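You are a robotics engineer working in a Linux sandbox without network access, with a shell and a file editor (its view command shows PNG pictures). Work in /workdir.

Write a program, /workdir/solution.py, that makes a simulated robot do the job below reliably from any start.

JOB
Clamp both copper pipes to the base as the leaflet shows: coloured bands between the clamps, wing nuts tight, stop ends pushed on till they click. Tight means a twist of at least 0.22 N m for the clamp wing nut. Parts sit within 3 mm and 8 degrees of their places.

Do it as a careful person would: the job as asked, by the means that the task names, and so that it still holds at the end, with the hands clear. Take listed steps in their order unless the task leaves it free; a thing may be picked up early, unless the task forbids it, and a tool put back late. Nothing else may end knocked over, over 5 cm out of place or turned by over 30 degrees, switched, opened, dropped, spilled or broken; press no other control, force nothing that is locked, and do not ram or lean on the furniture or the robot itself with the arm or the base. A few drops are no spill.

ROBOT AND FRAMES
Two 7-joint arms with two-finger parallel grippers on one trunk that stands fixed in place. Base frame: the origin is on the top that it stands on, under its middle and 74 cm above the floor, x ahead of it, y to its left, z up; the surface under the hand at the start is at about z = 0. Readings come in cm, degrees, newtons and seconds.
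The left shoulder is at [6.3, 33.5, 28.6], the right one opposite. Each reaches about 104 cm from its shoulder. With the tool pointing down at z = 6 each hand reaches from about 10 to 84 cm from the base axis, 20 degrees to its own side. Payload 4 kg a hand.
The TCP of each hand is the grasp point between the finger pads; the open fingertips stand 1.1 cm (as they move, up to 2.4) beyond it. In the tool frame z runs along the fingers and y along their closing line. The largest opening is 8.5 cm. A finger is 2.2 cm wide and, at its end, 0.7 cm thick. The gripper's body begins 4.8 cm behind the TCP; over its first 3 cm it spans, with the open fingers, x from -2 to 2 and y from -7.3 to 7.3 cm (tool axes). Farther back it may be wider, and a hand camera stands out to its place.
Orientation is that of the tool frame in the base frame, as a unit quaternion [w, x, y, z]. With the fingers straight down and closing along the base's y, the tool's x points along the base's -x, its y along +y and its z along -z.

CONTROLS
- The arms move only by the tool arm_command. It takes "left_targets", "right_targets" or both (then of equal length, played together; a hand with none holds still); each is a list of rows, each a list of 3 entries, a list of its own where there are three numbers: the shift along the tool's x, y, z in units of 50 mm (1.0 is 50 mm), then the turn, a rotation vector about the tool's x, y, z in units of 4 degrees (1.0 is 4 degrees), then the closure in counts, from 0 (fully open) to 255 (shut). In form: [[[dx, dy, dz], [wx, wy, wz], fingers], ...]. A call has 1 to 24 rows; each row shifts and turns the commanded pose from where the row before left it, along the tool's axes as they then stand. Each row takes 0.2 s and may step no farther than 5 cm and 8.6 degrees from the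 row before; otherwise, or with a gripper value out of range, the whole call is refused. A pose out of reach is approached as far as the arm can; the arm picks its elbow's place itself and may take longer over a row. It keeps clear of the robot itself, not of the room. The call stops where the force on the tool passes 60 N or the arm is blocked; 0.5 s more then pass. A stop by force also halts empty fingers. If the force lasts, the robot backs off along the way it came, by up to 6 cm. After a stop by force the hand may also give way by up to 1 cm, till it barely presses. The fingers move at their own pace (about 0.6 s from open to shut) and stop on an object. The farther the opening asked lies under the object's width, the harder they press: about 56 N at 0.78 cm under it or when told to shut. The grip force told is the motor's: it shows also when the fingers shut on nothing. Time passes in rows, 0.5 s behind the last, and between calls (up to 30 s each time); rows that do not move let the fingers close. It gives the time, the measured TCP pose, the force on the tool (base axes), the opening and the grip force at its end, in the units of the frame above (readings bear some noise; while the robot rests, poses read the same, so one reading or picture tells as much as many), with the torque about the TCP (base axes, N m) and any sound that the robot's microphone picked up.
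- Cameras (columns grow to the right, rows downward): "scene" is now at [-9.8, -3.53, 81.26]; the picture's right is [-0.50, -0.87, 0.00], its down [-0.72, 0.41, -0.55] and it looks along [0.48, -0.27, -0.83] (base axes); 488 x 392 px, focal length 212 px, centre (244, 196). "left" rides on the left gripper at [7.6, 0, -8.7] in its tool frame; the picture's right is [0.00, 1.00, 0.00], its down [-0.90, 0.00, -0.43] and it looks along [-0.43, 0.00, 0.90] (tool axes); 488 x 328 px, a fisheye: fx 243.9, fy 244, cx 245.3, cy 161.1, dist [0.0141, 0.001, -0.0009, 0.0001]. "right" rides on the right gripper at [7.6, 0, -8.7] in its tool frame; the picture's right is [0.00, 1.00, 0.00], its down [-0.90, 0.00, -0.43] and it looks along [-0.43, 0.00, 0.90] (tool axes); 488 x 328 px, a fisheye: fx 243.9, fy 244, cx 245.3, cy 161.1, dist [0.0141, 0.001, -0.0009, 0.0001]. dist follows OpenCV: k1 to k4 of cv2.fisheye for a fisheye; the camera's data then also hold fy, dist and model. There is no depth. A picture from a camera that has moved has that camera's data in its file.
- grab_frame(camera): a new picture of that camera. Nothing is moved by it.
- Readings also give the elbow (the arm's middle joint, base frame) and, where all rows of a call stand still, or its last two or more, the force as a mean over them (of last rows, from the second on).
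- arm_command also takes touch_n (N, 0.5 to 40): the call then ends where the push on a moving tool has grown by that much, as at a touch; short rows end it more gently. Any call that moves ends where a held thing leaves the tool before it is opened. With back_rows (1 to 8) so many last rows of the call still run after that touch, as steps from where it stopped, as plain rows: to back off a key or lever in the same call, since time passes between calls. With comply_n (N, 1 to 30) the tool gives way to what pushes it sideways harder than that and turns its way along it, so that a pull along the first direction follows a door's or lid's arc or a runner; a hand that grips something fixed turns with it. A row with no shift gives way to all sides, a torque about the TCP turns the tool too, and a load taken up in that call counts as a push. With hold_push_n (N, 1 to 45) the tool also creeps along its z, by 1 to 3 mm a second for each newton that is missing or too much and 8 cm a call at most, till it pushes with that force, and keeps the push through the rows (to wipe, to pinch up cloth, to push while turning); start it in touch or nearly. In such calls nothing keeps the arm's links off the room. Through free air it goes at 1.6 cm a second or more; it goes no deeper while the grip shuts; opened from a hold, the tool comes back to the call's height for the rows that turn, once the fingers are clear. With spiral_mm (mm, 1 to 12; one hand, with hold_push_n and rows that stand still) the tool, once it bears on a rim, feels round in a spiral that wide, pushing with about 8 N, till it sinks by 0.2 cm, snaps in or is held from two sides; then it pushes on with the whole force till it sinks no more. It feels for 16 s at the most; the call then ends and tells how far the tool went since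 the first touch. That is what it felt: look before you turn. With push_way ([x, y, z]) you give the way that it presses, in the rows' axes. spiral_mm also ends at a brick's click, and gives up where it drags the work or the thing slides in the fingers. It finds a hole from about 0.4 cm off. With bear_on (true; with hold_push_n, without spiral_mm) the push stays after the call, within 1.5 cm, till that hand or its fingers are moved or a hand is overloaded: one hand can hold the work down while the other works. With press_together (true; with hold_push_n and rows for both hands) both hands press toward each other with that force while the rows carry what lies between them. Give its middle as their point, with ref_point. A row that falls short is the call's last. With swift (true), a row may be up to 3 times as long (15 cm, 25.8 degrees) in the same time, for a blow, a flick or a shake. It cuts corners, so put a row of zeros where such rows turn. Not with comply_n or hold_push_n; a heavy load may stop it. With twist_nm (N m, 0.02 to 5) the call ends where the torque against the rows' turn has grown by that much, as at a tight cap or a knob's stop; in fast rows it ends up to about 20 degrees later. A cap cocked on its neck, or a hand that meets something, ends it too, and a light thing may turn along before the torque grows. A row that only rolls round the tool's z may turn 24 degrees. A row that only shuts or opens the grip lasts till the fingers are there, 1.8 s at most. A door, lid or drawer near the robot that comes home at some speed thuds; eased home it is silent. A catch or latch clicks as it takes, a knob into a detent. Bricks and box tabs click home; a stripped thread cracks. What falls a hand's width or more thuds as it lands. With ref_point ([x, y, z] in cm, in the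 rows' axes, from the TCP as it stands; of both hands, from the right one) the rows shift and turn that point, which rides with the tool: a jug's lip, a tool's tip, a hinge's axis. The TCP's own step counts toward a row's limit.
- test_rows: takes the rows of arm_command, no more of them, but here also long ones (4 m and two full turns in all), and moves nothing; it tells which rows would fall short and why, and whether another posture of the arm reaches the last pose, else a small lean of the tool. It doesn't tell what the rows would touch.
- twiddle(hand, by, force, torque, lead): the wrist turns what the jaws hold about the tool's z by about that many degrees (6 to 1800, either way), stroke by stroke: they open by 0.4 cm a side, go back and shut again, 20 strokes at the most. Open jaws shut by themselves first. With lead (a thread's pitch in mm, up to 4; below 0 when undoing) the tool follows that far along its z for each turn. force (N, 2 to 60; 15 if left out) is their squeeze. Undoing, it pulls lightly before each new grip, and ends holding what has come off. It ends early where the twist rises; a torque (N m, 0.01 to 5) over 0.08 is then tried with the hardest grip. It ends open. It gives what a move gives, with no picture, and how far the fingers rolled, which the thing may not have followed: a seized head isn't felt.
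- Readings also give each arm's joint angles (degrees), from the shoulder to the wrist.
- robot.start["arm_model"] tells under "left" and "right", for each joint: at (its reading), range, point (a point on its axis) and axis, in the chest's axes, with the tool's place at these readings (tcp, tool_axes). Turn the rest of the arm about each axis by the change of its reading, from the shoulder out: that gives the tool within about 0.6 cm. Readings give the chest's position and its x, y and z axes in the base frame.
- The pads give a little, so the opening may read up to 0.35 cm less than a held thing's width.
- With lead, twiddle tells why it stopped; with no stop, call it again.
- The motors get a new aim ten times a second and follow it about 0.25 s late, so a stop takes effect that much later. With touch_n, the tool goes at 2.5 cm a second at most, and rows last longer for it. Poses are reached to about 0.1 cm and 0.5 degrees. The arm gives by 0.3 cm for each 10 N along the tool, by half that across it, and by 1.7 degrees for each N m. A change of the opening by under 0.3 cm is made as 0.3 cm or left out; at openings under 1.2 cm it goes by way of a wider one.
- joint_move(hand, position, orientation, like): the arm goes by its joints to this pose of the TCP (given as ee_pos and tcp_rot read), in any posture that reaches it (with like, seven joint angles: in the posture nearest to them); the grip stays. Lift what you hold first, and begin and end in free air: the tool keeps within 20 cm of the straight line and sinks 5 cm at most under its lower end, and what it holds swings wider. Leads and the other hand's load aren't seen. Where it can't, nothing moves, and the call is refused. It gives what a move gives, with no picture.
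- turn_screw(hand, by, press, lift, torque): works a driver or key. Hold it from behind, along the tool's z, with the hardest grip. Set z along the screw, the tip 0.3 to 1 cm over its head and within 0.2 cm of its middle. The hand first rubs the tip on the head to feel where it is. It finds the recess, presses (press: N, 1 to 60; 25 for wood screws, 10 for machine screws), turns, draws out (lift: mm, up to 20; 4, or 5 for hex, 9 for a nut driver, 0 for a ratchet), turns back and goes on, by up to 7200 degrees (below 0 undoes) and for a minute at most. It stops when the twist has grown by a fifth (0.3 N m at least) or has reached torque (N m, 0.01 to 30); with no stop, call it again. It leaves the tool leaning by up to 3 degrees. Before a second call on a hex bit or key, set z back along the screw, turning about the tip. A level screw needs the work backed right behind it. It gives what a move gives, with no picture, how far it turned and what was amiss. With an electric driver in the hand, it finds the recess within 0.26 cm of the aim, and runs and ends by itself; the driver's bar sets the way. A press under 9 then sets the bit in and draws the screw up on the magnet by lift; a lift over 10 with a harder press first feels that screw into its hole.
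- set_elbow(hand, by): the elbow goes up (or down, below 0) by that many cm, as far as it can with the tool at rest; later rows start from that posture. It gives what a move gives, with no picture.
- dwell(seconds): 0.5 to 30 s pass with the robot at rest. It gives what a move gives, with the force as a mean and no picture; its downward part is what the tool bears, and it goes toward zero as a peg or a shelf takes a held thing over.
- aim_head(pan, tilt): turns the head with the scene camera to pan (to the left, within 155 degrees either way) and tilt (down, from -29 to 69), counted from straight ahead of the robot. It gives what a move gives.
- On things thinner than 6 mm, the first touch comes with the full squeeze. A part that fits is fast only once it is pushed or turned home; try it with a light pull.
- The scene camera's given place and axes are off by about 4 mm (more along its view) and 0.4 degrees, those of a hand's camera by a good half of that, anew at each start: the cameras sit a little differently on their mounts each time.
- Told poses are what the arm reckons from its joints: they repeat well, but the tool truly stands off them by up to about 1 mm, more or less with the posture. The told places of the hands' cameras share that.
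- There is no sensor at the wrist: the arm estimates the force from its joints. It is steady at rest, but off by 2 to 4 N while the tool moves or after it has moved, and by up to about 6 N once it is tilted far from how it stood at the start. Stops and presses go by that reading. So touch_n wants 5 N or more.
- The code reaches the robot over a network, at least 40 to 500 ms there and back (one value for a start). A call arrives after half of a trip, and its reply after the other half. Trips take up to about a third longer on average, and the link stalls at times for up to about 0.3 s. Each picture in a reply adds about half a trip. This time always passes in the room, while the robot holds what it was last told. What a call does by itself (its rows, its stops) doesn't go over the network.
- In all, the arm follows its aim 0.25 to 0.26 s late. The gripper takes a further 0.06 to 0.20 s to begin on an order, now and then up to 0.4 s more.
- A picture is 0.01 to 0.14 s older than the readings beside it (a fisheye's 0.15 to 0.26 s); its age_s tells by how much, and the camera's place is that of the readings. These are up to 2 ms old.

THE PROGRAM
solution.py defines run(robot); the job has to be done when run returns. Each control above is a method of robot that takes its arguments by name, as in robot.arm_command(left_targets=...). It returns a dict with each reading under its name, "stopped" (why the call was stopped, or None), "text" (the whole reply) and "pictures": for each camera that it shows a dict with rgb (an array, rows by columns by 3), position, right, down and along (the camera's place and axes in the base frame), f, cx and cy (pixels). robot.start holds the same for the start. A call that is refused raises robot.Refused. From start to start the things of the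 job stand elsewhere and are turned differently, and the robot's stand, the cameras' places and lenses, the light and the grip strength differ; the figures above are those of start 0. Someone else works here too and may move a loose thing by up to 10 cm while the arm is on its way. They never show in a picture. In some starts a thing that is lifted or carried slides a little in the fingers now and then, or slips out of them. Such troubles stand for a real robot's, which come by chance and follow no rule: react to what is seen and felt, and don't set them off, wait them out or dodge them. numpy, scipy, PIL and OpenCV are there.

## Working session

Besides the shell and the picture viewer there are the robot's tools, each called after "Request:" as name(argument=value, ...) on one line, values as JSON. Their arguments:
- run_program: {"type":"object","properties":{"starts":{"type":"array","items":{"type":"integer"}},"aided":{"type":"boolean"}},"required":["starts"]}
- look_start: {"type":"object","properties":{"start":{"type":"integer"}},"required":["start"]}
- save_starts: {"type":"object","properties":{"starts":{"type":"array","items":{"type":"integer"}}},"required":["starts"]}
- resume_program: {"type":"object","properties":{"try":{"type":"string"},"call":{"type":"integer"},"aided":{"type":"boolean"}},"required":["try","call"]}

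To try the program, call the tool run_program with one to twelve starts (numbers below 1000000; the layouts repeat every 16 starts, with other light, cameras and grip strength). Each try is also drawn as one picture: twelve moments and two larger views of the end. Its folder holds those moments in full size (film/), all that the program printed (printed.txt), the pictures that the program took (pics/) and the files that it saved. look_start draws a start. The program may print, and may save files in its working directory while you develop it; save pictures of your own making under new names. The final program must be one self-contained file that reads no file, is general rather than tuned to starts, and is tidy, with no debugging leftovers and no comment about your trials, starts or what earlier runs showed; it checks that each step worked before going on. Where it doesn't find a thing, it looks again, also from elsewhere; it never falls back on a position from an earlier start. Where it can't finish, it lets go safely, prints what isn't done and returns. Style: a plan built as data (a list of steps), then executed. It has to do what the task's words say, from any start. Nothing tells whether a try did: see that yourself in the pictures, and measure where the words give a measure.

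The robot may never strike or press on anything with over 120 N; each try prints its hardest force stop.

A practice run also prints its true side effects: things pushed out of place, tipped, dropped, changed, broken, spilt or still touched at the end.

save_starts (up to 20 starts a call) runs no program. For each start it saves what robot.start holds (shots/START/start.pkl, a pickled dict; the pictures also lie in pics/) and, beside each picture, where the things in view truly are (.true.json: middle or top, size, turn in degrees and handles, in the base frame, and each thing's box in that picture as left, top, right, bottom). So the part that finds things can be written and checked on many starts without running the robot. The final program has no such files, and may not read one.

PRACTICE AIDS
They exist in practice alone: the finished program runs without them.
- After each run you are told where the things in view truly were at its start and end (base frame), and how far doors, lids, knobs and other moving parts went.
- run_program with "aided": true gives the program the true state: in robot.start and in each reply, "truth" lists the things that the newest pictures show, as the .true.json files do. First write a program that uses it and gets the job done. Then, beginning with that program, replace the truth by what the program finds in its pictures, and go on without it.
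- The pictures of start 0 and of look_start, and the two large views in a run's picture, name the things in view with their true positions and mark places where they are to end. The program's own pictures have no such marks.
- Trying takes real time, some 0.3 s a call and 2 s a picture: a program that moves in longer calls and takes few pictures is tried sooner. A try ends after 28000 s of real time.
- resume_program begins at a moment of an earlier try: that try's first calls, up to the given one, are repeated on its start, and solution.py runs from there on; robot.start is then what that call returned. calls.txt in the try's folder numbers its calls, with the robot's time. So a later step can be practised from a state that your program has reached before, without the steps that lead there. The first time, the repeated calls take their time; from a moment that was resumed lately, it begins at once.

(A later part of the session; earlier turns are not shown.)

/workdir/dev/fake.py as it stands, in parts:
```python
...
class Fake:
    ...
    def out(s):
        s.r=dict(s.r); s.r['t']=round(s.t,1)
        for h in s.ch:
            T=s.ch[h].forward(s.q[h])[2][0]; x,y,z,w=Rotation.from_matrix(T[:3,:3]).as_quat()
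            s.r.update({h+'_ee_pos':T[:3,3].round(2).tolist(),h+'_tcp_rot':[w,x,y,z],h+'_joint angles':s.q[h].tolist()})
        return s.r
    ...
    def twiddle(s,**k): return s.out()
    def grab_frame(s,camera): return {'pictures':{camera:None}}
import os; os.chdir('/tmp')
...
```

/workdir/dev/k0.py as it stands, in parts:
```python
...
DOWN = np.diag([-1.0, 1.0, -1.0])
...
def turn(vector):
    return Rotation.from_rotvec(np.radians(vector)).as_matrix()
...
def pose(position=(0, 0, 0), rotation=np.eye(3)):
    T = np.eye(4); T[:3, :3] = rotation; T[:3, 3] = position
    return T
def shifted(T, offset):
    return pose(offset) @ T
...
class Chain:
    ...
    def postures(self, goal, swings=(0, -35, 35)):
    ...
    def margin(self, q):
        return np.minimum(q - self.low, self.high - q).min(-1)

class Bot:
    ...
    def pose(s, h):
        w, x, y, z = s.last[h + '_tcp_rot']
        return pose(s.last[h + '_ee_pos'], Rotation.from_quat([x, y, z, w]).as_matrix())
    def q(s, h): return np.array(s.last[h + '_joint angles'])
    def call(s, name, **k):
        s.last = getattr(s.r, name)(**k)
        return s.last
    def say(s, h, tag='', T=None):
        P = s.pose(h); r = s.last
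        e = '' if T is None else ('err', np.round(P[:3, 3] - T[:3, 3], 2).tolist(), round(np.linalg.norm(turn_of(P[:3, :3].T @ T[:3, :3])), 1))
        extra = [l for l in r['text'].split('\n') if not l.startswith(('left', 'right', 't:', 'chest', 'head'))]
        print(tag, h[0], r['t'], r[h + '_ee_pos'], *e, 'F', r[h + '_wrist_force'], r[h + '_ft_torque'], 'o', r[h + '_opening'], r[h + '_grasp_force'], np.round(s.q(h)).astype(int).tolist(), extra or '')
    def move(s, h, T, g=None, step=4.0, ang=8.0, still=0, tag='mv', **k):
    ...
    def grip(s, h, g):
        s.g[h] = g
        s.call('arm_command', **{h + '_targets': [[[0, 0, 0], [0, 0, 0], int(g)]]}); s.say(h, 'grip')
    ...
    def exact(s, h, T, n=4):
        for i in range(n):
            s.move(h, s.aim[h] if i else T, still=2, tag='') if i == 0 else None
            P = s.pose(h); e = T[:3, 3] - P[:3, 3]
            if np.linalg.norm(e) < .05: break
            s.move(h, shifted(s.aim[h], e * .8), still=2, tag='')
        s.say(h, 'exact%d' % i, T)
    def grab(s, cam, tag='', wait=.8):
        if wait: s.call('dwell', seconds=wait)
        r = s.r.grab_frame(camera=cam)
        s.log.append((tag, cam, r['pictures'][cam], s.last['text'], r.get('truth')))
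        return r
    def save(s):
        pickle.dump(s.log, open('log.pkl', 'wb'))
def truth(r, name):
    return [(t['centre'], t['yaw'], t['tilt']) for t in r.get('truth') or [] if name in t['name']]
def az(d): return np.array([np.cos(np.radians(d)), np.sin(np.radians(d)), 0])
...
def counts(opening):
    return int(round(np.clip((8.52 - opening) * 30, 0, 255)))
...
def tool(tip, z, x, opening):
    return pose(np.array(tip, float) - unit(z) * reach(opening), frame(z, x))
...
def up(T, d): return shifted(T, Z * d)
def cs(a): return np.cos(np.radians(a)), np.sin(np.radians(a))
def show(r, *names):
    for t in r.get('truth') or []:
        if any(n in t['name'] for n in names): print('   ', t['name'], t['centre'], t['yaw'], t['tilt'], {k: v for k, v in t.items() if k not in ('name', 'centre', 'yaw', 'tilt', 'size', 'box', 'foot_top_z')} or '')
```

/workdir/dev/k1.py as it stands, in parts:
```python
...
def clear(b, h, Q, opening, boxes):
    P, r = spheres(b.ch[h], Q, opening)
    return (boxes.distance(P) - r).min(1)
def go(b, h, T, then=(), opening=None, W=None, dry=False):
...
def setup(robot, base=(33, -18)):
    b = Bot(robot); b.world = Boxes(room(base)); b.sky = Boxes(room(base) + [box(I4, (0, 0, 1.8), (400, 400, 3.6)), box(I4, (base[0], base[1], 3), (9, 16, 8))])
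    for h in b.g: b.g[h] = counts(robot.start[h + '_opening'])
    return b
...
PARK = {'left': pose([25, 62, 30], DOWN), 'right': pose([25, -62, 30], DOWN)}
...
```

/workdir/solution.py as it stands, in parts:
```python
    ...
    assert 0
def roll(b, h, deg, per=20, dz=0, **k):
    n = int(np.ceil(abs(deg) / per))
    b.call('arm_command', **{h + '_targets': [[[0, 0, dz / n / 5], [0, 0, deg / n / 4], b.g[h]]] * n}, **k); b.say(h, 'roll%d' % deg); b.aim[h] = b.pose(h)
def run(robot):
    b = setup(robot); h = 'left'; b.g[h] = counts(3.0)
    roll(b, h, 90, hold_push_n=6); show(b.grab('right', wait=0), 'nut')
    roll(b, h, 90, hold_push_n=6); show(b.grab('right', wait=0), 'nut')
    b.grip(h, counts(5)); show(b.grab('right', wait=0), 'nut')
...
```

Request:
resume_program(try="010_start0", call=96, aided=true)

```text
start 0: the program ran to its end; ended at 240 s after 15 calls; force stops 0; side effects: none; picture: runs/011_start0/film.png
truly, at the start (base frame, cm): clamp shell middle [12.1, -13.3, 0.9], turned 170.0 degrees; clamp shell middle [21.2, 11.6, 0.9], turned -66.0 degrees; clamp cover plate middle [28.6, 2.2, 0.5], turned -2.0 degrees; clamp shell middle [33.4, -55.0, 0.9], turned -123.0 degrees; clamp shell middle [15.3, -42.8, 0.9], turned -63.0 degrees; clamp cover plate middle [20.8, -18.2, 0.5], turned 31.0 degrees; red banded pipe middle [45.6, -2.4, 1.9], turned -96.0 degrees; blue banded pipe middle [47.8, -38.0, 1.9], turned -110.0 degrees; clamp wing nut middle [34.5, 6.7, 0.6], turned -150.0 degrees; clamp wing nut middle [32.3, -43.1, 0.6], turned 5.0 degrees; pipe stop end middle [14.6, -5.9, 1.5], turned 73.0 degrees; pipe stop end middle [17.3, -29.1, 1.5], turned 124.0 degrees; blue pipe holder middle [47.7, -38.3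, 0.8], turned -110.0 degrees; red pipe holder middle [45.6, -2.1, 0.8], turned -96.0 degrees; grey parts bin middle [64.0, -66.0, 3.0], turned -90.0 degrees; pipe run leaflet middle [67.2, -21.6, 13.3], turned -94.0 degrees
truly, at the end (base frame, cm): clamp shell middle [12.1, -13.3, 0.9], turned 170.0 degrees; clamp shell middle [21.2, 11.6, 0.9], turned -66.0 degrees; clamp cover plate middle [28.6, 2.2, 0.5], turned -2.0 degrees; clamp shell middle [33.4, -55.0, 0.9], turned -123.0 degrees; clamp shell middle [15.3, -42.8, 0.9], turned -63.0 degrees; clamp cover plate middle [20.8, -18.2, 0.5], turned 31.0 degrees; red banded pipe middle [45.6, -2.4, 1.9], turned -96.0 degrees; blue banded pipe middle [47.8, -38.0, 1.9], turned -110.0 degrees; clamp wing nut middle [32.9, -11.8, 6.1], turned 0.0 degrees; clamp wing nut middle [32.3, -43.1, 0.6], turned 5.0 degrees; pipe stop end middle [14.6, -5.9, 1.5], turned 73.0 degrees; pipe stop end middle [17.3, -29.1, 1.5], turned 124.0 degrees; clamp base middle [32.9, -17.8, 2.8], turned -89.0 degrees; red pipe holder middle [45.6, -2.1, 0.8], turned -96.0 degrees; blue pipe holder middle [47.7, -38.3, 0.8], turned -110.0 degrees; pipe run leaflet middle [67.2, -21.6, 13.3], turned -94.0 degrees
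roll90 l 133.2 [33.21, -12.01, 8.17] F [2.8, -2.2, 4.7] [0.05, 0.1, 0.11] o 3.88 55.0 [47, 44, -20, 87, 18, 51, -74] 
    clamp wing nut [33.0, -12.0, 6.5] -90.0 0 
    clamp wing nut [32.3, -43.1, 0.6] 5.0 113 
roll90 l 136.5 [33.01, -12.2, 8.15] F [1.8, -4.6, 5.4] [-0.14, 0.5, 0.16] o 3.88 55.2 [36, 50, -41, 87, 37, 56, 2] 
    clamp wing nut [33.0, -12.0, 6.5] 180.0 0 
    clamp wing nut [32.3, -43.1, 0.6] 5.0 113 
grip l 138.1 [33.01, -12.2, 8.15] F [0.1, 1.1, 0.7] [-0.11, 0.13, 0.11] o 5.0 0.0 [36, 50, -41, 87, 37, 56, 2] 
    clamp wing nut [33.0, -12.0, 6.5] 179.0 0 
    clamp wing nut [32.3, -43.1, 0.6] 5.0 113 
roll-180 l 141.4 [33.0, -11.86, 7.73] F [-0.5, 1.4, -0.2] [-0.06, 0.06, 0.03] o 5.0 0.1 [89, 53, 55, 90, -48, 63, -112] 
grip l 143.1 [32.99, -11.85, 7.7] F [1.6, -0.2, -0.2] [-0.15, 0.08, 0.08] o 3.84 55.0 [89, 53, 55, 90, -47, 62, -112] 
    clamp wing nut [33.0, -12.0, 6.5] 179.0 0 
    clamp wing nut [32.3, -43.1, 0.6] 5.0 113 
roll180 l 146.2 [32.85, -11.96, 7.66] F [-1.2, -3.0, 0.1] [-0.11, 0.09, 0.2] o 3.84 54.2 [31, 55, -52, 87, 47, 62, -5] 
    clamp wing nut [32.8, -11.8, 6.4] -1.0 0 
    clamp wing nut [32.3, -43.1, 0.6] 5.0 113 
tw l 179.1 [32.85, -11.79, 7.53] F [0.0, -0.3, -0.8] [0.14, 0.1, 0.0] o 5.68 0.0 [40, 48, -33, 88, 30, 53, 8] ['fingers rolled: 360.0', 'strokes: 4']
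    clamp wing nut [32.8, -11.8, 6.3] -1.0 0 
    clamp wing nut [32.3, -43.1, 0.6] 5.0 113 
tw l 239.4 [32.89, -11.76, 7.48] F [-1.4, 0.2, 1.0] [-0.06, -0.18, 0.11] o 5.68 0.1 [46, 46, -21, 87, 18, 51, 18] ['fingers rolled: 720.0', 'strokes: 6']
    clamp wing nut [32.9, -11.8, 6.1] 0.0 0 
    clamp wing nut [32.3, -43.1, 0.6] 5.0 113
```

```bash
cd /workdir; cat > dev/e7.py <<'E'
def near(r, name, p):
    L = truth(r, name)
    return min(L, key=lambda t: np.linalg.norm(np.array(t[0])[:len(p)] - p))
def best(b, h, Ts):
    c = b.ch[h]; out = []
    for T in Ts:
        Q = c.postures(T, (0, -25, 25))
        out.append(min([np.abs(q - b.q(h)).max() + abs(q[2]) + 1e3 * (c.margin(q) < 8 or q[5] < 0) + 1e3 * (clear(b, h, q, 8, b.world)[0] < -.2) for q in Q] + [1e4]))
    return Ts[int(np.argmin(out))]
FLIP = pose((0, 0, 0), turn((0, 0, 180)))
def pick(b, h, T, width, wide, name):
    T = best(b, h, [T, T @ FLIP])
    go(b, h, up(T, 9), [T]); b.grip(h, counts(wide)); b.grab(h, 'pre' + name, .5)
    b.move(h, up(T, 2), tag=''); b.exact(h, T, 2); b.grip(h, counts(width - .7)); b.move(h, up(T, 10))
    return T
def put(b, h, T, P, Q, name, wide, gap):
    S = Q @ np.linalg.inv(P) @ T
    S = best(b, h, [S, Q @ FLIP @ np.linalg.inv(P) @ T] if 'pipe' not in name else [S])
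    go(b, h, up(S, gap + 3), [S]); b.move(h, up(S, gap), tag=''); b.exact(h, up(S, gap), 2)
    r = b.grab(h, 'hover' + name); c = near(r, name, Q[:3, 3] + Z * (gap + 1)); print('  hover', c)
    if 'pipe' not in name: b.exact(h, shifted(b.aim[h], np.r_[Q[:2, 3] - c[0][:2], 0]), 2)
    b.move(h, up(b.aim[h], -gap - .4), touch_n=7, step=.4); print('  want z', S[2, 3].round(2))
    b.grab(h, 'down' + name, .5); b.grip(h, counts(wide)); b.move(h, up(b.pose(h), 9), tag=''); print('  put', near(b.grab(h, 'after' + name, .5), name, Q[:3, 3] + Z))
def flat(x, y, z, yaw): return pose((x, y, z), turn((0, 0, yaw)))
def run(robot):
    b = setup(robot)
    for h in ('left', 'right'):
        T = b.pose(h); b.move(h, pose([38, T[1, 3], 32], DOWN), tag='')
    def slab(h, x, y, yaw, Y0, z, name, L, tilt=0):
        c, s = cs(tilt); u = az(yaw)
        T = pick(b, h, tool([x, y, (.35 if L < 7 else .2) + 1.0 * abs(s) * .8], -Z * c - u * s, u, L), L, min(8.5, L + 1.4), name)
        put(b, h, T, flat(x, y, 0, yaw), flat(33, Y0, z, 90), name, min(8.5, L + 1), 6.2 - z)
    def pipe(h, x, y, yaw, sign, X0, name):
        p = np.array([x, y, 0]) + sign * 2.1 * az(yaw)
        T = pick(b, h, tool(p + Z * 1.35, -Z, az(yaw), 2.2), 2.2, 4, name)
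        put(b, h, T, flat(p[0], p[1], 1.9, yaw), flat(X0, -18, 2.65, -90), name, 2.8, 4.5)
    park = lambda h: go(b, h, PARK[h])
    park('right')
    slab('left', 12.1, -13.3, 170, -12, .8, 'shell', 6.7); park('left')
    slab('right', 33.4, -55, -123, -24, .8, 'shell', 6.7)
    pipe('right', 45.6, -2.4, -96, 1, 31.15, 'red banded pipe')
    pipe('right', 47.8, -38, -110, -1, 34.85, 'blue banded pipe')
    slab('right', 15.3, -42.8, -63, -24, 2.7, 'shell', 6.7, 25); park('right')
    slab('left', 21.2, 11.6, -66, -12, 2.7, 'shell', 6.7)
    slab('left', 28.6, 2.2, -2, -12, 3.75, 'plate', 7.5)
    slab('left', 20.8, -18.2, 31, -24, 3.75, 'plate', 7.5)
    b.save()
E
cat dev/model.py dev/k0.py dev/k1.py dev/e7.py > solution.py; sed -i "s/return {'pictures':{camera:None}}/return {'pictures':{camera:None},'truth':[dict(name='shell plate red banded pipe blue banded pipe nut stop end',centre=[33,-18,0],yaw=0,tilt=0)]}/" dev/fake.py; sed "s/if 'pipe' not in name: b.exact/if 0: b.exact/" -i solution.py; python3 dev/fake.py 0 2>&1| cut -c1-120 | grep -E "LIMIT|jump|Error|cost|line"; cat dev/model.py dev/k0.py dev/k1.py dev/e7.py > solution.py
```

```text
jump[-56, 6, 1, 101, 0, 73, -123] r 6.6 [25.0, -62.0, 30.0] err [0.0, 0.0, 0.0] 0.0 F [0.0, 0.0, 0.0] [0.0, 0.0, 0.0] o 
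jump[82, 34, -1, 99, 1, 47, 107] l 9.5 [12.1, -13.3, 11.03] err [0.0, 0.0, 0.01] 0.0 F [0.0, 0.0, 0.0] [0.0, 0.0, 0.0] o
jump[60, 40, 1, 86, -1, 54, 32] l 19.2 [33.0, -12.0, 11.22] err [0.0, -0.0, -0.0] 0.0 F [0.0, 0.0, 0.0] [0.0, 0.0, 0.0] 
jump[-56, 6, 1, 101, 0, 73, -123] l 37.8 [25.0, 62.0, 30.0] err [0.0, 0.0, 0.0] 0.0 F [0.0, 0.0, 0.0] [0.0, 0.0, 0.0] o 
jump[-40, 23, -1, 121, 1, 36, -85] r 40.2 [33.4, -55.0, 11.02] err [0.0, 0.0, -0.0] 0.0 F [0.0, 0.0, 0.0] [0.0, 0.0, 0.0
jump[-1, 18, -24, 131, 14, 33, -123] r 47.6 [33.0, -24.0, 11.22] err [0.0, 0.0, -0.0] 0.0 F [0.0, 0.0, 0.0] [0.0, 0.0, 0
jump[35, 35, -1, 94, 1, 52, -132] r 58.9 [45.38, -4.49, 12.76] err [-0.0, -0.0, 0.0] 0.0 F [0.0, 0.0, 0.0] [0.0, 0.0, 0.
jump[30, 16, -1, 130, 1, 34, -121] r 66.2 [31.15, -18.0, 12.01] err [0.0, 0.0, 0.0] 0.0 F [0.0, 0.0, 0.0] [0.0, 0.0, 0.0
jump[-3, 28, 1, 106, -1, 46, -105] r 76.8 [48.52, -36.03, 12.76] err [0.0, -0.0, 0.0] 0.0 F [0.0, 0.0, 0.0] [0.0, 0.0, 0
jump[26, 19, -1, 124, 1, 36, -118] r 83.6 [34.85, -18.0, 12.01] err [0.0, 0.0, 0.0] 0.0 F [0.0, 0.0, 0.0] [0.0, 0.0, 0.0
jump[-18, 25, 49, 138, -21, 53, -158] r 95.3 [15.62, -43.43, 11.21] err [-0.0, 0.0, 0.0] 0.0 F [0.0, 0.0, 0.0] [0.0, 0.0
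jump[40, 27, 0, 122, 25, 51, -149] r 103.7 [33.0, -23.29, 11.41] err [0.0, 0.0, 0.0] 0.0 F [0.0, 0.0, 0.0] [0.0, 0.0, 0.
jump[-56, 6, 1, 101, 0, 73, -123] r 117.6 [25.0, -62.0, 30.0] err [0.0, 0.0, 0.0] 0.0 F [0.0, 0.0, 0.0] [0.0, 0.0, 0.0] 
jump[53, 15, -1, 136, 1, 30, 11] l 125.9 [21.2, 11.6, 11.02] err [0.0, 0.0, -0.0] 0.0 F [0.0, 0.0, 0.0] [0.0, 0.0, 0.0] 
jump[60, 40, 1, 86, -1, 54, 32] l 134.0 [33.0, -12.0, 11.22] err [0.0, 0.0, -0.0] 0.0 F [0.0, 0.0, 0.0] [0.0, 0.0, 0.0] 
jump[54, 26, 1, 115, -1, 38, -51] l 147.0 [28.6, 2.2, 10.64] err [0.0, 0.0, 0.0] 0.0 F [0.0, 0.0, 0.0] [0.0, 0.0, 0.0] o
jump[58, 40, -1, 86, 1, 53, 30] l 157.1 [33.0, -12.0, 10.84] err [0.0, 0.0, 0.0] 0.0 F [0.0, 0.0, 0.0] [0.0, 0.0, 0.0] o
jump[73, 42, -1, 85, 1, 54, 75] l 167.4 [20.8, -18.2, 10.64] err [0.0, 0.0, 0.0] 0.0 F [0.0, 0.0, 0.0] [0.0, 0.0, 0.0] o
jump[65, 54, 1, 58, -1, 68, 26] l 175.4 [33.0, -24.0, 10.84] err [0.0, 0.0, 0.0] 0.0 F [0.0, 0.0, 0.0] [0.0, 0.0, 0.0] o
```

Request:
run_program(starts=[0], aided=true)

```text
start 0: the program ran to its end; ended at 254 s after 184 calls; force stops 0; side effects: none; picture: runs/012_start0/film.png
truly, at the start (base frame, cm): clamp shell middle [12.1, -13.3, 0.9], turned 170.0 degrees; clamp shell middle [21.2, 11.6, 0.9], turned -66.0 degrees; clamp cover plate middle [28.6, 2.2, 0.5], turned -2.0 degrees; clamp shell middle [33.4, -55.0, 0.9], turned -123.0 degrees; clamp shell middle [15.3, -42.8, 0.9], turned -63.0 degrees; clamp cover plate middle [20.8, -18.2, 0.5], turned 31.0 degrees; red banded pipe middle [45.6, -2.4, 1.9], turned -96.0 degrees; blue banded pipe middle [47.8, -38.0, 1.9], turned -110.0 degrees; clamp wing nut middle [34.5, 6.7, 0.6], turned -150.0 degrees; clamp wing nut middle [32.3, -43.1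, 0.6], turned 5.0 degrees; pipe stop end middle [14.6, -5.9, 1.5], turned 73.0 degrees; pipe stop end middle [17.3, -29.1, 1.5], turned 124.0 degrees; blue pipe holder middle [47.7, -38.3, 0.8], turned -110.0 degrees; red pipe holder middle [45.6, -2.1, 0.8], turned -96.0 degrees; grey parts bin middle [64.0, -66.0, 3.0], turned -90.0 degrees; pipe run leaflet middle [67.2, -21.6, 13.3], turned -94.0 degrees
truly, at the end (base frame, cm): clamp shell middle [32.9, -12.0, 1.7], turned -90.0 degrees; clamp shell middle [33.0, -12.1, 3.5], turned -90.0 degrees; clamp cover plate middle [33.0, -12.1, 4.3], turned -90.0 degrees; clamp shell middle [33.0, -24.0, 1.7], turned -90.0 degrees; clamp shell middle [33.0, -24.1, 3.5], turned 90.0 degrees; clamp cover plate middle [20.7, -18.8, 0.5], turned 41.0 degrees; red banded pipe middle [31.2, -15.9, 2.6], turned 126.0 degrees; blue banded pipe middle [34.8, -20.0, 2.6], turned 0.0 degrees; clamp wing nut middle [34.5, 6.7, 0.6], turned -150.0 degrees; clamp wing nut middle [32.3, -43.1, 0.6], turned 5.0 degrees; pipe stop end middle [14.6, -5.9, 1.5], turned 73.0 degrees; pipe stop end middle [17.3, -29.1, 1.5], turned 124.0 degrees; clamp base middle [33.0, -18.0, 2.8], turned -90.0 degrees; blue pipe holder middle [47.7, -38.3, 0.8], turned -110.0 degrees; red pipe holder middle [45.6, -2.1, 0.8], turned -96.0 degrees; pipe run leaflet middle [67.2, -21.6, 13.3], turned -94.0 degrees
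0.06, -0.01, 0.01] 0.2 F [-0.9, 0.9, -0.6] [-0.18, 0.07, 0.02] o 7.48 43.8 [58, 41, -2, 86, 2, 53, 30] 
exact0 l 213.4 [32.98, -11.98, 7.85] err [-0.02, 0.02, 0.01] 0.2 F [0.2, 1.4, 1.0] [-0.05, 0.19, 0.0] o 7.48 43.6 [58, 43, -2, 88, 2, 49, 29] 
  hover ([33.0, -11.9, 6.7], -90.0, 0)
exact0 l 216.2 [33.0, -12.1, 7.8] err [0.0, 0.0, -0.04] 0.2 F [0.2, 1.5, 1.1] [-0.2, 0.14, 0.03] o 7.48 43.7 [58, 43, -2, 88, 2, 49, 29] 
mv l 218.8 [33.03, -12.14, 5.4] err [0.03, -0.04, 0.41] 0.2 F [-0.7, 1.8, 1.5] [-0.17, 0.22, 0.13] o 7.48 43.6 [57, 46, -2, 88, 2, 46, 29] ["stopped in row 8 (left hand): the force on the tool changed by as much as was asked; the commanded pose now lies on the row's line, as far along as the tool got"]
  want z 5.39
grip l 221.2 [33.03, -12.15, 5.39] F [-0.6, 1.4, 0.9] [-0.16, 0.19, 0.14] o 8.52 0.0 [57, 46, -2, 88, 2, 46, 29] 
  put ([33.0, -12.1, 4.3], -90.0, 0)
jump[73, 42, -1, 85, 1, 54, 75] l 226.8 [20.8, -18.24, 10.63] err [0.0, -0.04, -0.01] 0.1 F [-1.6, 0.8, 0.6] [-0.15, -0.12, -0.05] o 8.52 0.0 [72, 42, -3, 84, 3, 54, 73] 
grip l 227.6 [20.81, -18.25, 10.67] F [-1.7, 0.8, 0.6] [-0.14, -0.11, -0.04] o 8.52 0.2 [72, 42, -3, 84, 3, 54, 73] 
exact1 l 233.6 [20.86, -18.25, 1.61] err [0.06, -0.05, -0.03] 0.0 F [-0.4, -0.7, 1.6] [0.09, -0.04, 0.05] o 8.52 0.0 [72, 50, -4, 88, 4, 42, 72] 
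grip l 234.7 [20.86, -18.24, 1.62] F [-0.3, -0.2, 2.7] [0.06, 0.03, 0.08] o 7.48 43.9 [72, 50, -4, 88, 4, 42, 72] 
mv l 236.2 [20.79, -18.15, 11.72] err [-0.01, 0.05, 0.08] 0.2 F [-0.3, 0.4, -0.2] [-0.1, 0.15, 0.04] o 6.8 0.1 [72, 41, -4, 84, 3, 55, 73] ['heard: thud', 'stopped in row 3 (left hand): the held thing left the tool; the commanded pose is now the measured one']
jump[65, 54, 1, 58, -1, 68, 26] l 239.4 [33.01, -23.99, 10.84] err [0.01, 0.01, 0.0] 0.1 F [-1.6, 0.4, 1.4] [-0.12, -0.24, 0.06] o 6.8 0.0 [65, 54, 1, 58, -1, 68, 26] 
exact0 l 241.6 [32.98, -24.02, 7.85] err [-0.02, -0.02, 0.01] 0.1 F [-0.2, 0.6, 0.1] [-0.07, 0.17, 0.17] o 6.8 0.0 [65, 56, 1, 60, -1, 65, 26] 
  hover ([33.0, -12.1, 4.3], -90.0, 0)
exact1 l 247.0 [32.82, -35.12, 7.73] err [-0.18, 0.78, -0.11] 0.7 F [-0.9, 1.3, 1.6] [-0.17, 0.02, 0.07] o 6.8 0.0 [68, 81, 5, 2, -5, 96, 22] 
mv l 249.2 [32.93, -35.14, 4.87] err [-0.21, 2.42, -0.13] 0.8 F [-0.4, 1.8, 1.6] [-0.22, 0.1, 0.13] o 6.8 0.1 [69, 80, 6, 10, -6, 90, 22] 
  want z 5.39
grip l 251.8 [32.94, -35.14, 4.87] F [-0.4, 1.9, 1.8] [-0.23, 0.1, 0.12] o 8.52 0.0 [69, 80, 6, 10, -6, 90, 22] 
  put ([33.0, -12.1, 4.3], -90.0, 0)
```

```bash
cd /workdir; d=$(ls -d runs/* | tail -1); grep -E "hover|want|put|stopped|grip|halv" $d/printed.txt | cut -c1-130; tail -1 $d/calls.txt
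```

```text
grip l 10.9 [12.11, -13.25, 10.97] F [1.7, 0.2, 1.0] [0.11, 0.46, 0.3] o 8.13 0.0 [82, 34, 0, 99, 0, 47, 107] 
grip l 15.7 [12.1, -13.29, 2.06] F [-0.3, 0.8, 1.9] [-0.02, 0.09, 0.08] o 6.72 43.6 [82, 44, -1, 102, 2, 34, 106] 
  hover ([32.9, -12.0, 6.9], -90.0, 0)
mv l 32.8 [33.1, -12.03, 3.02] err [0.02, -0.05, 0.61] 0.2 F [-0.8, 1.4, 1.3] [-0.1, 0.0, 0.16] o 6.68 44.3 [59, 48, 0, 89, 0, 43,
  want z 2.82
grip l 35.2 [33.1, -12.05, 3.02] F [-0.4, 1.1, 0.6] [-0.11, 0.04, 0.15] o 7.72 0.1 [59, 48, 0, 89, 0, 43, 31] 
  put ([33.1, -12.0, 1.7], -90.0, 0)
grip r 50.0 [33.4, -54.97, 11.0] F [-1.0, -0.1, 1.4] [-0.17, -0.18, -0.09] o 8.13 0.0 [-40, 23, -1, 120, 1, 37, -85] 
grip r 56.6 [33.43, -54.98, 2.1] F [0.8, -0.8, 3.4] [0.19, 0.17, -0.1] o 6.68 43.4 [-39, 36, 0, 125, 1, 20, -85] 
  hover ([33.0, -23.9, 7.0], -90.0, 0)
mv r 70.6 [33.03, -24.13, 2.91] err [-0.02, -0.01, 0.47] 0.2 F [0.3, 3.5, 2.2] [-0.32, 0.18, -0.03] o 6.68 43.4 [10, 32, -10, 136,
  want z 2.82
grip r 73.0 [33.05, -24.14, 2.9] F [0.6, 3.4, 1.3] [-0.33, 0.21, -0.03] o 7.68 0.1 [10, 32, -10, 136, 24, 13, -132] 
  put ([33.1, -24.0, 1.7], -90.0, 0)
grip r 79.3 [45.4, -4.47, 12.78] F [-1.2, -0.5, 0.5] [0.26, -0.14, -0.23] o 4.0 0.0 [36, 35, 1, 94, 0, 52, -132] 
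grip r 84.6 [45.35, -4.5, 3.77] F [-2.2, -2.8, 1.1] [0.24, -0.14, 0.02] o 2.16 44.3 [37, 43, 1, 98, -1, 39, -131] 
  hover ([31.2, -15.9, 7.2], -139.0, 90)
mv r 95.5 [31.13, -18.05, 4.49] err [-0.02, -0.05, 0.38] 0.2 F [-1.0, 0.0, -1.5] [-0.05, -0.14, -0.06] o 2.16 43.8 [31, 29, 0, 134
  want z 4.51
grip r 98.3 [31.15, -18.04, 4.48] F [-0.8, 0.3, 0.7] [-0.04, -0.14, 0.0] o 2.81 0.0 [31, 29, 0, 134, 0, 17, -120] 
  put ([31.2, -15.9, 2.6], 167.0, 90)
grip r 104.5 [48.5, -36.03, 12.73] F [0.0, -0.2, 0.8] [0.15, 0.15, -0.09] o 4.0 0.1 [-5, 28, 0, 106, 0, 46, -105] 
grip r 109.3 [48.5, -36.05, 3.78] F [-0.5, 1.0, -0.6] [-0.09, -0.19, -0.12] o 2.16 43.8 [-4, 38, 1, 110, -1, 31, -105] 
  hover ([34.8, -20.1, 7.1], -130.0, 90)
mv r 120.0 [34.8, -18.02, 4.52] err [-0.05, -0.02, 0.41] 0.1 F [-0.5, 0.4, -1.1] [0.0, 0.02, -0.18] o 2.16 44.0 [28, 30, 0, 129, 0
  want z 4.51
grip r 122.4 [34.84, -17.98, 4.53] F [-1.8, 0.9, 0.1] [-0.02, -0.16, -0.21] o 2.81 0.0 [28, 30, 0, 129, 0, 21, -117] 
  put ([34.7, -20.0, 2.6], 113.0, 90)
grip r 129.4 [15.65, -43.44, 11.17] F [2.8, -0.4, 1.1] [0.15, 0.4, 0.07] o 8.13 0.0 [-16, 26, 51, 138, -22, 54, -156] 
grip r 134.8 [15.61, -43.43, 2.21] F [1.0, -1.1, 2.0] [0.17, 0.19, -0.03] o 6.68 43.9 [-29, 42, 36, 141, -42, 37, -140] 
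  hover ([33.0, -24.0, 7.1], 90.0, 180)
mv r 147.2 [32.99, -23.3, 4.87] err [-0.01, -0.01, 0.36] 0.0 F [-2.1, 2.2, 1.9] [-0.04, -0.31, 0.04] o 6.68 43.8 [43, 36, 4, 124, 
  want z 4.91
grip r 149.5 [32.98, -23.31, 4.87] F [-1.9, 1.8, 1.1] [-0.03, -0.32, 0.04] o 7.68 0.0 [43, 36, 4, 124, 27, 39, -153] 
  put ([33.0, -24.0, 3.5], 90.0, 180)
grip l 166.0 [21.18, 11.59, 11.05] F [0.1, -0.2, 0.3] [0.06, 0.11, 0.06] o 8.13 0.1 [52, 15, -2, 136, 2, 30, 10] 
grip l 173.2 [21.24, 11.55, 1.97] F [-0.7, 1.2, 1.2] [-0.14, 0.05, 0.13] o 6.72 43.1 [54, 32, -1, 141, 4, 7, 8] 
  hover ([33.0, -11.9, 7.2], -90.0, 180)
mv l 188.1 [32.97, -12.17, 4.62] err [-0.03, -0.06, 0.3] 0.2 F [-0.5, 0.7, 0.9] [-0.01, 0.08, 0.02] o 6.72 43.4 [59, 46, 0, 89, 0,
  want z 4.72
grip l 190.4 [32.97, -12.17, 4.62] F [-0.2, 0.4, 0.2] [-0.02, 0.1, -0.01] o 7.68 0.1 [59, 46, 0, 89, 0, 45, 31] 
  put ([33.0, -12.1, 3.5], -90.0, 180)
grip l 199.0 [28.61, 2.24, 10.62] F [-0.2, 0.0, 1.0] [-0.01, -0.04, 0.06] o 8.48 0.1 [55, 26, 2, 116, -2, 38, -50] 
grip l 205.0 [28.63, 2.17, 1.64] F [0.4, 0.8, 0.0] [-0.14, 0.18, 0.07] o 7.48 43.9 [54, 38, 1, 119, -2, 22, -49] 
  hover ([33.0, -11.9, 6.7], -90.0, 0)
mv l 218.8 [33.03, -12.14, 5.4] err [0.03, -0.04, 0.41] 0.2 F [-0.7, 1.8, 1.5] [-0.17, 0.22, 0.13] o 7.48 43.6 [57, 46, -2, 88, 2,
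  want z 5.39
grip l 221.2 [33.03, -12.15, 5.39] F [-0.6, 1.4, 0.9] [-0.16, 0.19, 0.14] o 8.52 0.0 [57, 46, -2, 88, 2, 46, 29] 
  put ([33.0, -12.1, 4.3], -90.0, 0)
grip l 227.6 [20.81, -18.25, 10.67] F [-1.7, 0.8, 0.6] [-0.14, -0.11, -0.04] o 8.52 0.2 [72, 42, -3, 84, 3, 54, 73] 
grip l 234.7 [20.86, -18.24, 1.62] F [-0.3, -0.2, 2.7] [0.06, 0.03, 0.08] o 7.48 43.9 [72, 50, -4, 88, 4, 42, 72] 
mv l 236.2 [20.79, -18.15, 11.72] err [-0.01, 0.05, 0.08] 0.2 F [-0.3, 0.4, -0.2] [-0.1, 0.15, 0.04] o 6.8 0.1 [72, 41, -4, 84, 3,
  hover ([33.0, -12.1, 4.3], -90.0, 0)
  want z 5.39
grip l 251.8 [32.94, -35.14, 4.87] F [-0.4, 1.9, 1.8] [-0.23, 0.1, 0.12] o 8.52 0.0 [69, 80, 6, 10, -6, 90, 22] 
  put ([33.0, -12.1, 4.3], -90.0, 0)
184 254.3 s grab_frame
```

```bash
cd /workdir; python3 - <<'E'
import pickle,cv2,numpy as np
L=pickle.load(open('runs/012_start0/log.pkl','rb'))
ims=[]
for t in L:
    if t[0].startswith(('hover','after')):
        im=t[2]['rgb'][::-1,::-1,::-1].copy(); cv2.putText(im,t[0],(4,14),0,.5,(0,255,255),1); ims.append(cv2.resize(im,None,fx=.8,fy=.8,interpolation=cv2.INTER_AREA))
cv2.imwrite('v/a.png',np.vstack([np.hstack(ims[i:i+4]) for i in range(0,16,4)]))
E
```

```text
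(no output)
```

View /workdir/v/a.png

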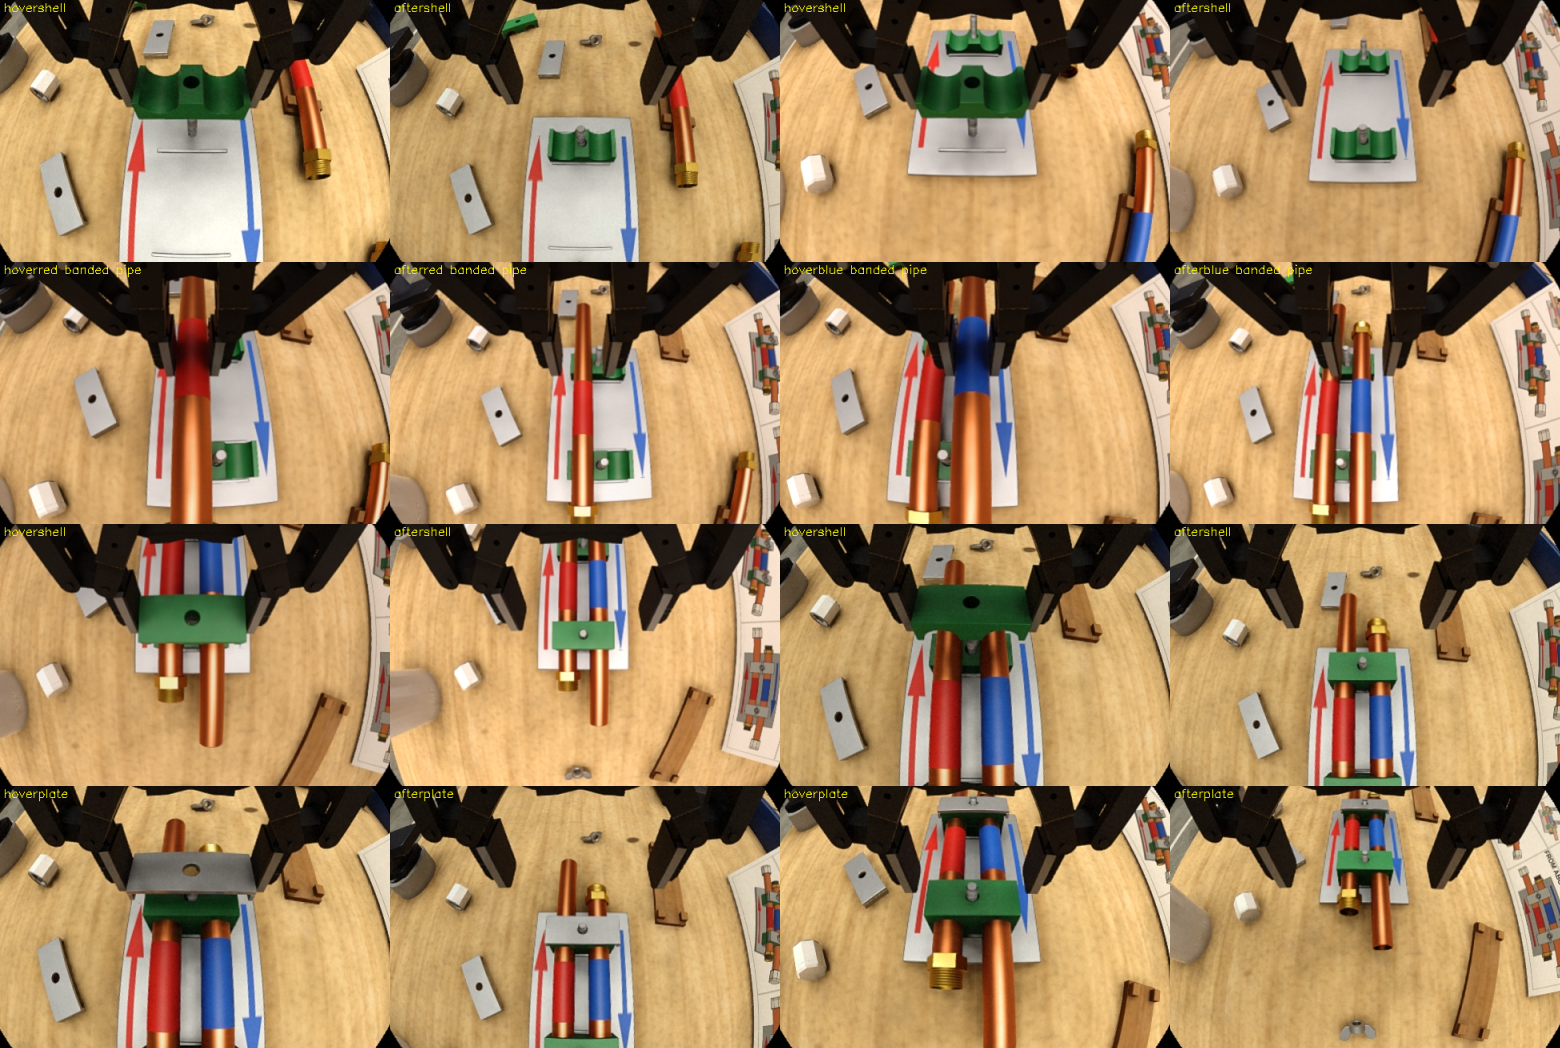

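```bash
cd /workdir; python3 - <<'E'
s=open('dev/e7.py').read()
open('dev/k2.py','w').write(s[:s.index('def run(')]+'''
def roll(b, h, deg, per=20, dz=0, **k):
    n = int(np.ceil(abs(deg) / per))
    b.call('arm_command', **{h + '_targets': [[[0, 0, dz / n / 5], [0, 0, deg / n / 4], b.g[h]]] * n}, **k); b.say(h, 'roll%d' % deg); b.aim[h] = b.pose(h)
def peek(b, *names):
    r = b.grab('scene', wait=0); show(r, *names); return r
''')
E
cat > dev/e8.py <<'E'
def run(robot):
    b = setup(robot); h = 'left'
    x, y, yaw = 20.7, -18.8, 41
    T = pick(b, h, tool([x, y, .2], -Z, az(yaw), 7.5), 7.5, 8.5, 'plate')
    put(b, h, T, flat(x, y, 0, yaw), flat(33, -24, 3.75, 90), 'plate', 8.5, 2.45)
    C = np.array([34.5, 6.7, 0]); u = az(-60)
    T = tool(C - u * .35 + Z * .1, -Z, u, 3.9)
    go(b, h, up(T, 9), [T]); b.grip(h, counts(5.2)); b.move(h, up(T, 1)); b.exact(h, T, 2); b.grip(h, counts(3.2))
    b.move(h, up(T, 3)); u = az(-133); C = np.array([36, 12, 0]); T = tool(C - u * .35 + Z * .1, -Z, u, 3.9)
    b.move(h, up(T, 3)); b.move(h, T); b.grip(h, counts(5.2)); b.move(h, up(T, 8))
    cen, yaw, tilt = near(b.grab(h), 'nut', C); C = np.array([cen[0], cen[1], 0]); u = az(yaw + 90)
    c, s = cs(40); z = -Z * c + u * s; x = -u * c - Z * s
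    T = tool(C - u * .45 + Z * .12 - x, z, x, 3.9)
    go(b, h, up(T, 8), [T]); b.move(h, up(T, 1)); b.exact(h, T, 2); b.grip(h, counts(3.2)); b.move(h, up(T, 10))
    c, s = cs(53); T2 = tool(C + Z * 1.0, -Z * c + u * s, u * c + Z * s, 3.9)
    go(b, h, up(T2, 10), [T2]); b.move(h, up(T2, .7)); b.move(h, up(T2, -.6), touch_n=5, step=.2); b.grip(h, counts(5.2)); b.move(h, up(T2, 8))
    cen, yaw, tilt = near(b.grab(h, 'up'), 'nut', C); print(cen, yaw, tilt)
    T = pick(b, h, tool([cen[0], cen[1], .5], -Z, az(yaw + 90), 3.9), 3.9, 5.2, 'nut')
    S = tool([33, -12.05, 6.1], -Z, az(90), 3.9)
    go(b, h, up(S, 4), [S]); b.move(h, up(S, .6)); b.exact(h, up(S, .6), 2); r = b.grab(h, 'hovernut'); show(r, 'nut', 'base')
    cen = near(r, 'nut', [33, -12, 7])[0]
    b.exact(h, shifted(b.aim[h], [33 - cen[0], -12 - cen[1], 0]), 2)
    b.move(h, up(b.aim[h], -1.6), touch_n=6, step=.1); show(b.grab(h, 'downnut'), 'nut', 'base')
    b.save()
E
cat dev/model.py dev/k0.py dev/k1.py dev/k2.py dev/e8.py > solution.py
```

```text
(no output)
```

Request:
resume_program(try="012_start0", call=183, aided=true)

```text
start 0: the program ran to its end; ended at 369 s after 73 calls; force stops 0; side effects: cl nut0 is still touched; picture: runs/013_start0/film.png
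truly, at the start (base frame, cm): clamp shell middle [12.1, -13.3, 0.9], turned 170.0 degrees; clamp shell middle [21.2, 11.6, 0.9], turned -66.0 degrees; clamp cover plate middle [28.6, 2.2, 0.5], turned -2.0 degrees; clamp shell middle [33.4, -55.0, 0.9], turned -123.0 degrees; clamp shell middle [15.3, -42.8, 0.9], turned -63.0 degrees; clamp cover plate middle [20.8, -18.2, 0.5], turned 31.0 degrees; red banded pipe middle [45.6, -2.4, 1.9], turned -96.0 degrees; blue banded pipe middle [47.8, -38.0, 1.9], turned -110.0 degrees; clamp wing nut middle [34.5, 6.7, 0.6], turned -150.0 degrees; clamp wing nut middle [32.3, -43.1, 0.6], turned 5.0 degrees; pipe stop end middle [14.6, -5.9, 1.5], turned 73.0 degrees; pipe stop end middle [17.3, -29.1, 1.5], turned 124.0 degrees; blue pipe holder middle [47.7, -38.3, 0.8], turned -110.0 degrees; red pipe holder middle [45.6, -2.1, 0.8], turned -96.0 degrees; grey parts bin middle [64.0, -66.0, 3.0], turned -90.0 degrees; pipe run leaflet middle [67.2, -21.6, 13.3], turned -94.0 degrees
truly, at the end (base frame, cm): clamp shell middle [32.9, -12.0, 1.7], turned -90.0 degrees; clamp shell middle [33.0, -12.1, 3.5], turned -90.0 degrees; clamp cover plate middle [33.0, -12.1, 4.3], turned -90.0 degrees; clamp shell middle [33.0, -24.0, 1.7], turned -90.0 degrees; clamp shell middle [33.0, -24.1, 3.5], turned 90.0 degrees; clamp cover plate middle [33.1, -24.0, 4.3], turned 90.0 degrees; red banded pipe middle [31.2, -15.9, 2.6], turned 104.0 degrees; blue banded pipe middle [34.8, -20.1, 2.6], turned 131.0 degrees; clamp wing nut middle [33.0, -12.0, 6.6], turned 180.0 degrees; clamp wing nut middle [32.3, -43.1, 0.6], turned 5.0 degrees; pipe stop end middle [14.6, -5.9, 1.5], turned 73.0 degrees; pipe stop end middle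 [17.3, -29.1, 1.5], turned 124.0 degrees; clamp base middle [33.0, -18.0, 2.8], turned -90.0 degrees; red pipe holder middle [45.6, -2.1, 0.8], turned -96.0 degrees; blue pipe holder middle [47.7, -38.3, 0.8], turned -110.0 degrees; pipe run leaflet middle [67.2, -21.6, 13.3], turned -94.0 degrees
pped in row 7 (left hand): the force on the tool changed by as much as was asked; the commanded pose now lies on the row's line, as far along as the tool got"]
grip l 329.4 [37.06, 13.23, 2.24] F [-1.4, 0.7, 2.0] [-0.02, -0.22, 0.35] o 5.2 0.1 [-26, 72, -46, 98, 3, 55, 122] 
mv l 330.7 [37.04, 13.21, 10.39] err [-0.07, -0.03, 0.03] 0.2 F [-1.3, 1.4, 0.3] [-0.46, -0.2, 0.33] o 5.24 0.1 [-28, 63, -51, 100, -1, 61, 119] 
[36.0, 12.1, 1.1] -41.0 0
jump[5, 40, -20, 111, -6, 59, 107] l 334.7 [29.03, 16.95, 8.75] err [0.05, 0.03, 0.0] 0.3 F [0.1, 1.7, 0.1] [-0.35, -0.06, 0.16] o 5.24 0.1 [3, 40, -21, 111, -5, 59, 106] 
jump[34, 24, -1, 117, 1, 39, 96] l 336.8 [36.03, 12.14, 11.76] err [0.03, 0.04, -0.0] 0.2 F [-0.6, 1.5, 0.8] [-0.19, 0.12, 0.08] o 5.24 0.1 [32, 24, -4, 118, 2, 39, 94] 
grip l 337.6 [36.03, 12.14, 11.76] F [-0.7, 1.5, 0.8] [-0.18, 0.13, 0.08] o 5.24 0.3 [32, 24, -4, 118, 2, 39, 94] 
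exact1 l 343.7 [36.04, 12.06, 2.75] err [0.04, -0.04, -0.01] 0.2 F [0.4, 1.1, 1.0] [-0.16, 0.16, 0.15] o 5.2 0.0 [33, 36, -3, 122, 5, 22, 92] 
grip l 345.4 [36.05, 12.06, 2.75] F [0.6, 1.3, 0.9] [-0.14, 0.18, 0.14] o 3.88 33.3 [33, 36, -3, 122, 5, 22, 92] 
mv l 346.8 [35.98, 12.14, 12.81] err [-0.02, 0.04, 0.05] 0.2 F [-0.9, 0.3, -0.1] [0.01, -0.06, 0.17] o 3.88 33.1 [32, 22, -4, 117, 2, 41, 94] 
jump[60, 39, 1, 85, -1, 55, -148] l 359.7 [32.98, -12.04, 12.34] err [-0.02, 0.01, -0.02] 0.2 F [1.0, 0.5, -0.3] [-0.07, 0.4, 0.11] o 3.88 33.4 [61, 39, 4, 85, -3, 56, -147] 
mv l 360.6 [33.03, -12.07, 9.0] err [0.03, -0.02, 0.04] 0.2 F [-0.8, 1.2, 0.3] [-0.13, -0.05, -0.02] o 3.88 33.1 [60, 42, 2, 87, -2, 51, -148] 
exact0 l 361.8 [33.01, -12.04, 8.95] err [0.01, 0.01, -0.01] 0.2 F [-0.8, 1.6, 0.2] [-0.21, -0.07, 0.0] o 3.88 33.2 [60, 42, 2, 87, -2, 51, -148] 
    clamp wing nut [33.0, -12.0, 7.3] 180.0 0 
    clamp wing nut [32.3, -43.1, 0.6] 5.0 113 
    clamp base [33.0, -18.0, 2.8] -90.0 0 
exact0 l 364.7 [33.01, -12.05, 8.95] err [0.01, 0.0, -0.01] 0.2 F [-0.7, 1.6, 0.2] [-0.21, -0.05, 0.01] o 3.88 32.5 [60, 42, 2, 87, -2, 51, -148] 
mv l 367.7 [33.01, -12.06, 8.21] err [0.01, -0.01, 0.85] 0.2 F [-0.3, 1.3, 0.7] [-0.14, 0.14, 0.14] o 3.88 32.8 [60, 43, 2, 87, -2, 50, -147] ["stopped in row 12 (left hand): the force on the tool changed by as much as was asked; the commanded pose now lies on the row's line, as far along as the tool got"]
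    clamp wing nut [33.0, -12.0, 6.6] 180.0 0 
    clamp wing nut [32.3, -43.1, 0.6] 5.0 113 
    clamp base [33.0, -18.0, 2.8] -90.0 0
```

```bash
cd /workdir; d=$(ls -d runs/* | tail -1); tail -3 $d/calls.txt
```

```text
253 367.7 s arm_command
254 369.1 s dwell
255 369.2 s grab_frame
```

```bash
cd /workdir; cat > dev/e9.py <<'E'
def run(robot):
    b = setup(robot); h = 'left'; b.g[h] = counts(3.2)
    for k in range(3):
        b.call('twiddle', hand=h, by=1800, lead=1.25, force=20, torque=.3); b.say(h, 'tw'); peek(b, 'nut', 'base')
        if 'rolled: 1800' not in b.last['text']: break
    b.save()
E
cat dev/model.py dev/k0.py dev/k1.py dev/k2.py dev/e9.py > solution.py
```

```text
(no output)
```

Request:
resume_program(try="013_start0", call=254, aided=true)

```text
start 0: the program ran to its end; ended at 435 s after 2 calls; force stops 0; side effects: none; picture: runs/014_start0/film.png
truly, at the start (base frame, cm): clamp shell middle [12.1, -13.3, 0.9], turned 170.0 degrees; clamp shell middle [21.2, 11.6, 0.9], turned -66.0 degrees; clamp cover plate middle [28.6, 2.2, 0.5], turned -2.0 degrees; clamp shell middle [33.4, -55.0, 0.9], turned -123.0 degrees; clamp shell middle [15.3, -42.8, 0.9], turned -63.0 degrees; clamp cover plate middle [20.8, -18.2, 0.5], turned 31.0 degrees; red banded pipe middle [45.6, -2.4, 1.9], turned -96.0 degrees; blue banded pipe middle [47.8, -38.0, 1.9], turned -110.0 degrees; clamp wing nut middle [34.5, 6.7, 0.6], turned -150.0 degrees; clamp wing nut middle [32.3, -43.1, 0.6], turned 5.0 degrees; pipe stop end middle [14.6, -5.9, 1.5], turned 73.0 degrees; pipe stop end middle [17.3, -29.1, 1.5], turned 124.0 degrees; blue pipe holder middle [47.7, -38.3, 0.8], turned -110.0 degrees; red pipe holder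 middle [45.6, -2.1, 0.8], turned -96.0 degrees; grey parts bin middle [64.0, -66.0, 3.0], turned -90.0 degrees; pipe run leaflet middle [67.2, -21.6, 13.3], turned -94.0 degrees
truly, at the end (base frame, cm): clamp shell middle [33.0, -12.0, 1.7], turned -90.0 degrees; clamp shell middle [33.0, -12.1, 3.5], turned -90.0 degrees; clamp cover plate middle [33.0, -12.1, 4.3], turned -90.0 degrees; clamp shell middle [33.0, -24.0, 1.7], turned -90.0 degrees; clamp shell middle [33.0, -24.1, 3.5], turned 90.0 degrees; clamp cover plate middle [33.1, -24.0, 4.3], turned 90.0 degrees; red banded pipe middle [31.2, -15.9, 2.6], turned 72.0 degrees; blue banded pipe middle [34.8, -20.1, 2.6], turned 107.0 degrees; clamp wing nut middle [33.0, -12.1, 6.3], turned -129.0 degrees; clamp wing nut middle [32.3, -43.1, 0.6], turned 5.0 degrees; pipe stop end middle [14.6, -5.9, 1.5], turned 73.0 degrees; pipe stop end middle [17.3, -29.1, 1.5], turned 124.0 degrees; clamp base middle [33.0, -18.1, 2.8], turned -90.0 degrees; red pipe holder middle [45.6, -2.1, 0.8], turned -96.0 degrees; blue pipe holder middle [47.7, -38.3, 0.8], turned -110.0 degrees; pipe run leaflet middle [67.2, -21.6, 13.3], turned -94.0 degrees
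tw l 434.9 [33.07, -12.12, 7.98] F [-1.0, 0.5, 0.1] [-0.16, 0.01, 0.13] o 5.68 0.2 [32, 55, -51, 86, 46, 63, 126] ['fingers rolled: 1030.0', 'strokes: 6']
    clamp wing nut [33.0, -12.1, 6.3] -129.0 0 
    clamp wing nut [32.3, -43.1, 0.6] 5.0 113 
    clamp base [33.0, -18.1, 2.8] -90.0 0
```

```bash
cd /workdir; cat > dev/e9.py <<'E'
def run(robot):
    b = setup(robot); h = 'left'; b.g[h] = counts(3.2)
    for k in range(4):
        b.call('twiddle', hand=h, by=1800, lead=1.25, force=20, torque=.3); b.say(h, 'tw')
        print({k: v for k, v in b.last.items() if not k.startswith(('left', 'right', 'chest', 'head', 'text', 'pict', 'truth'))})
        peek(b, 'nut', 'base')
        if b.last['stopped']: break
    b.save()
E
cat dev/model.py dev/k0.py dev/k1.py dev/k2.py dev/e9.py > solution.py
```

```text
(no output)
```

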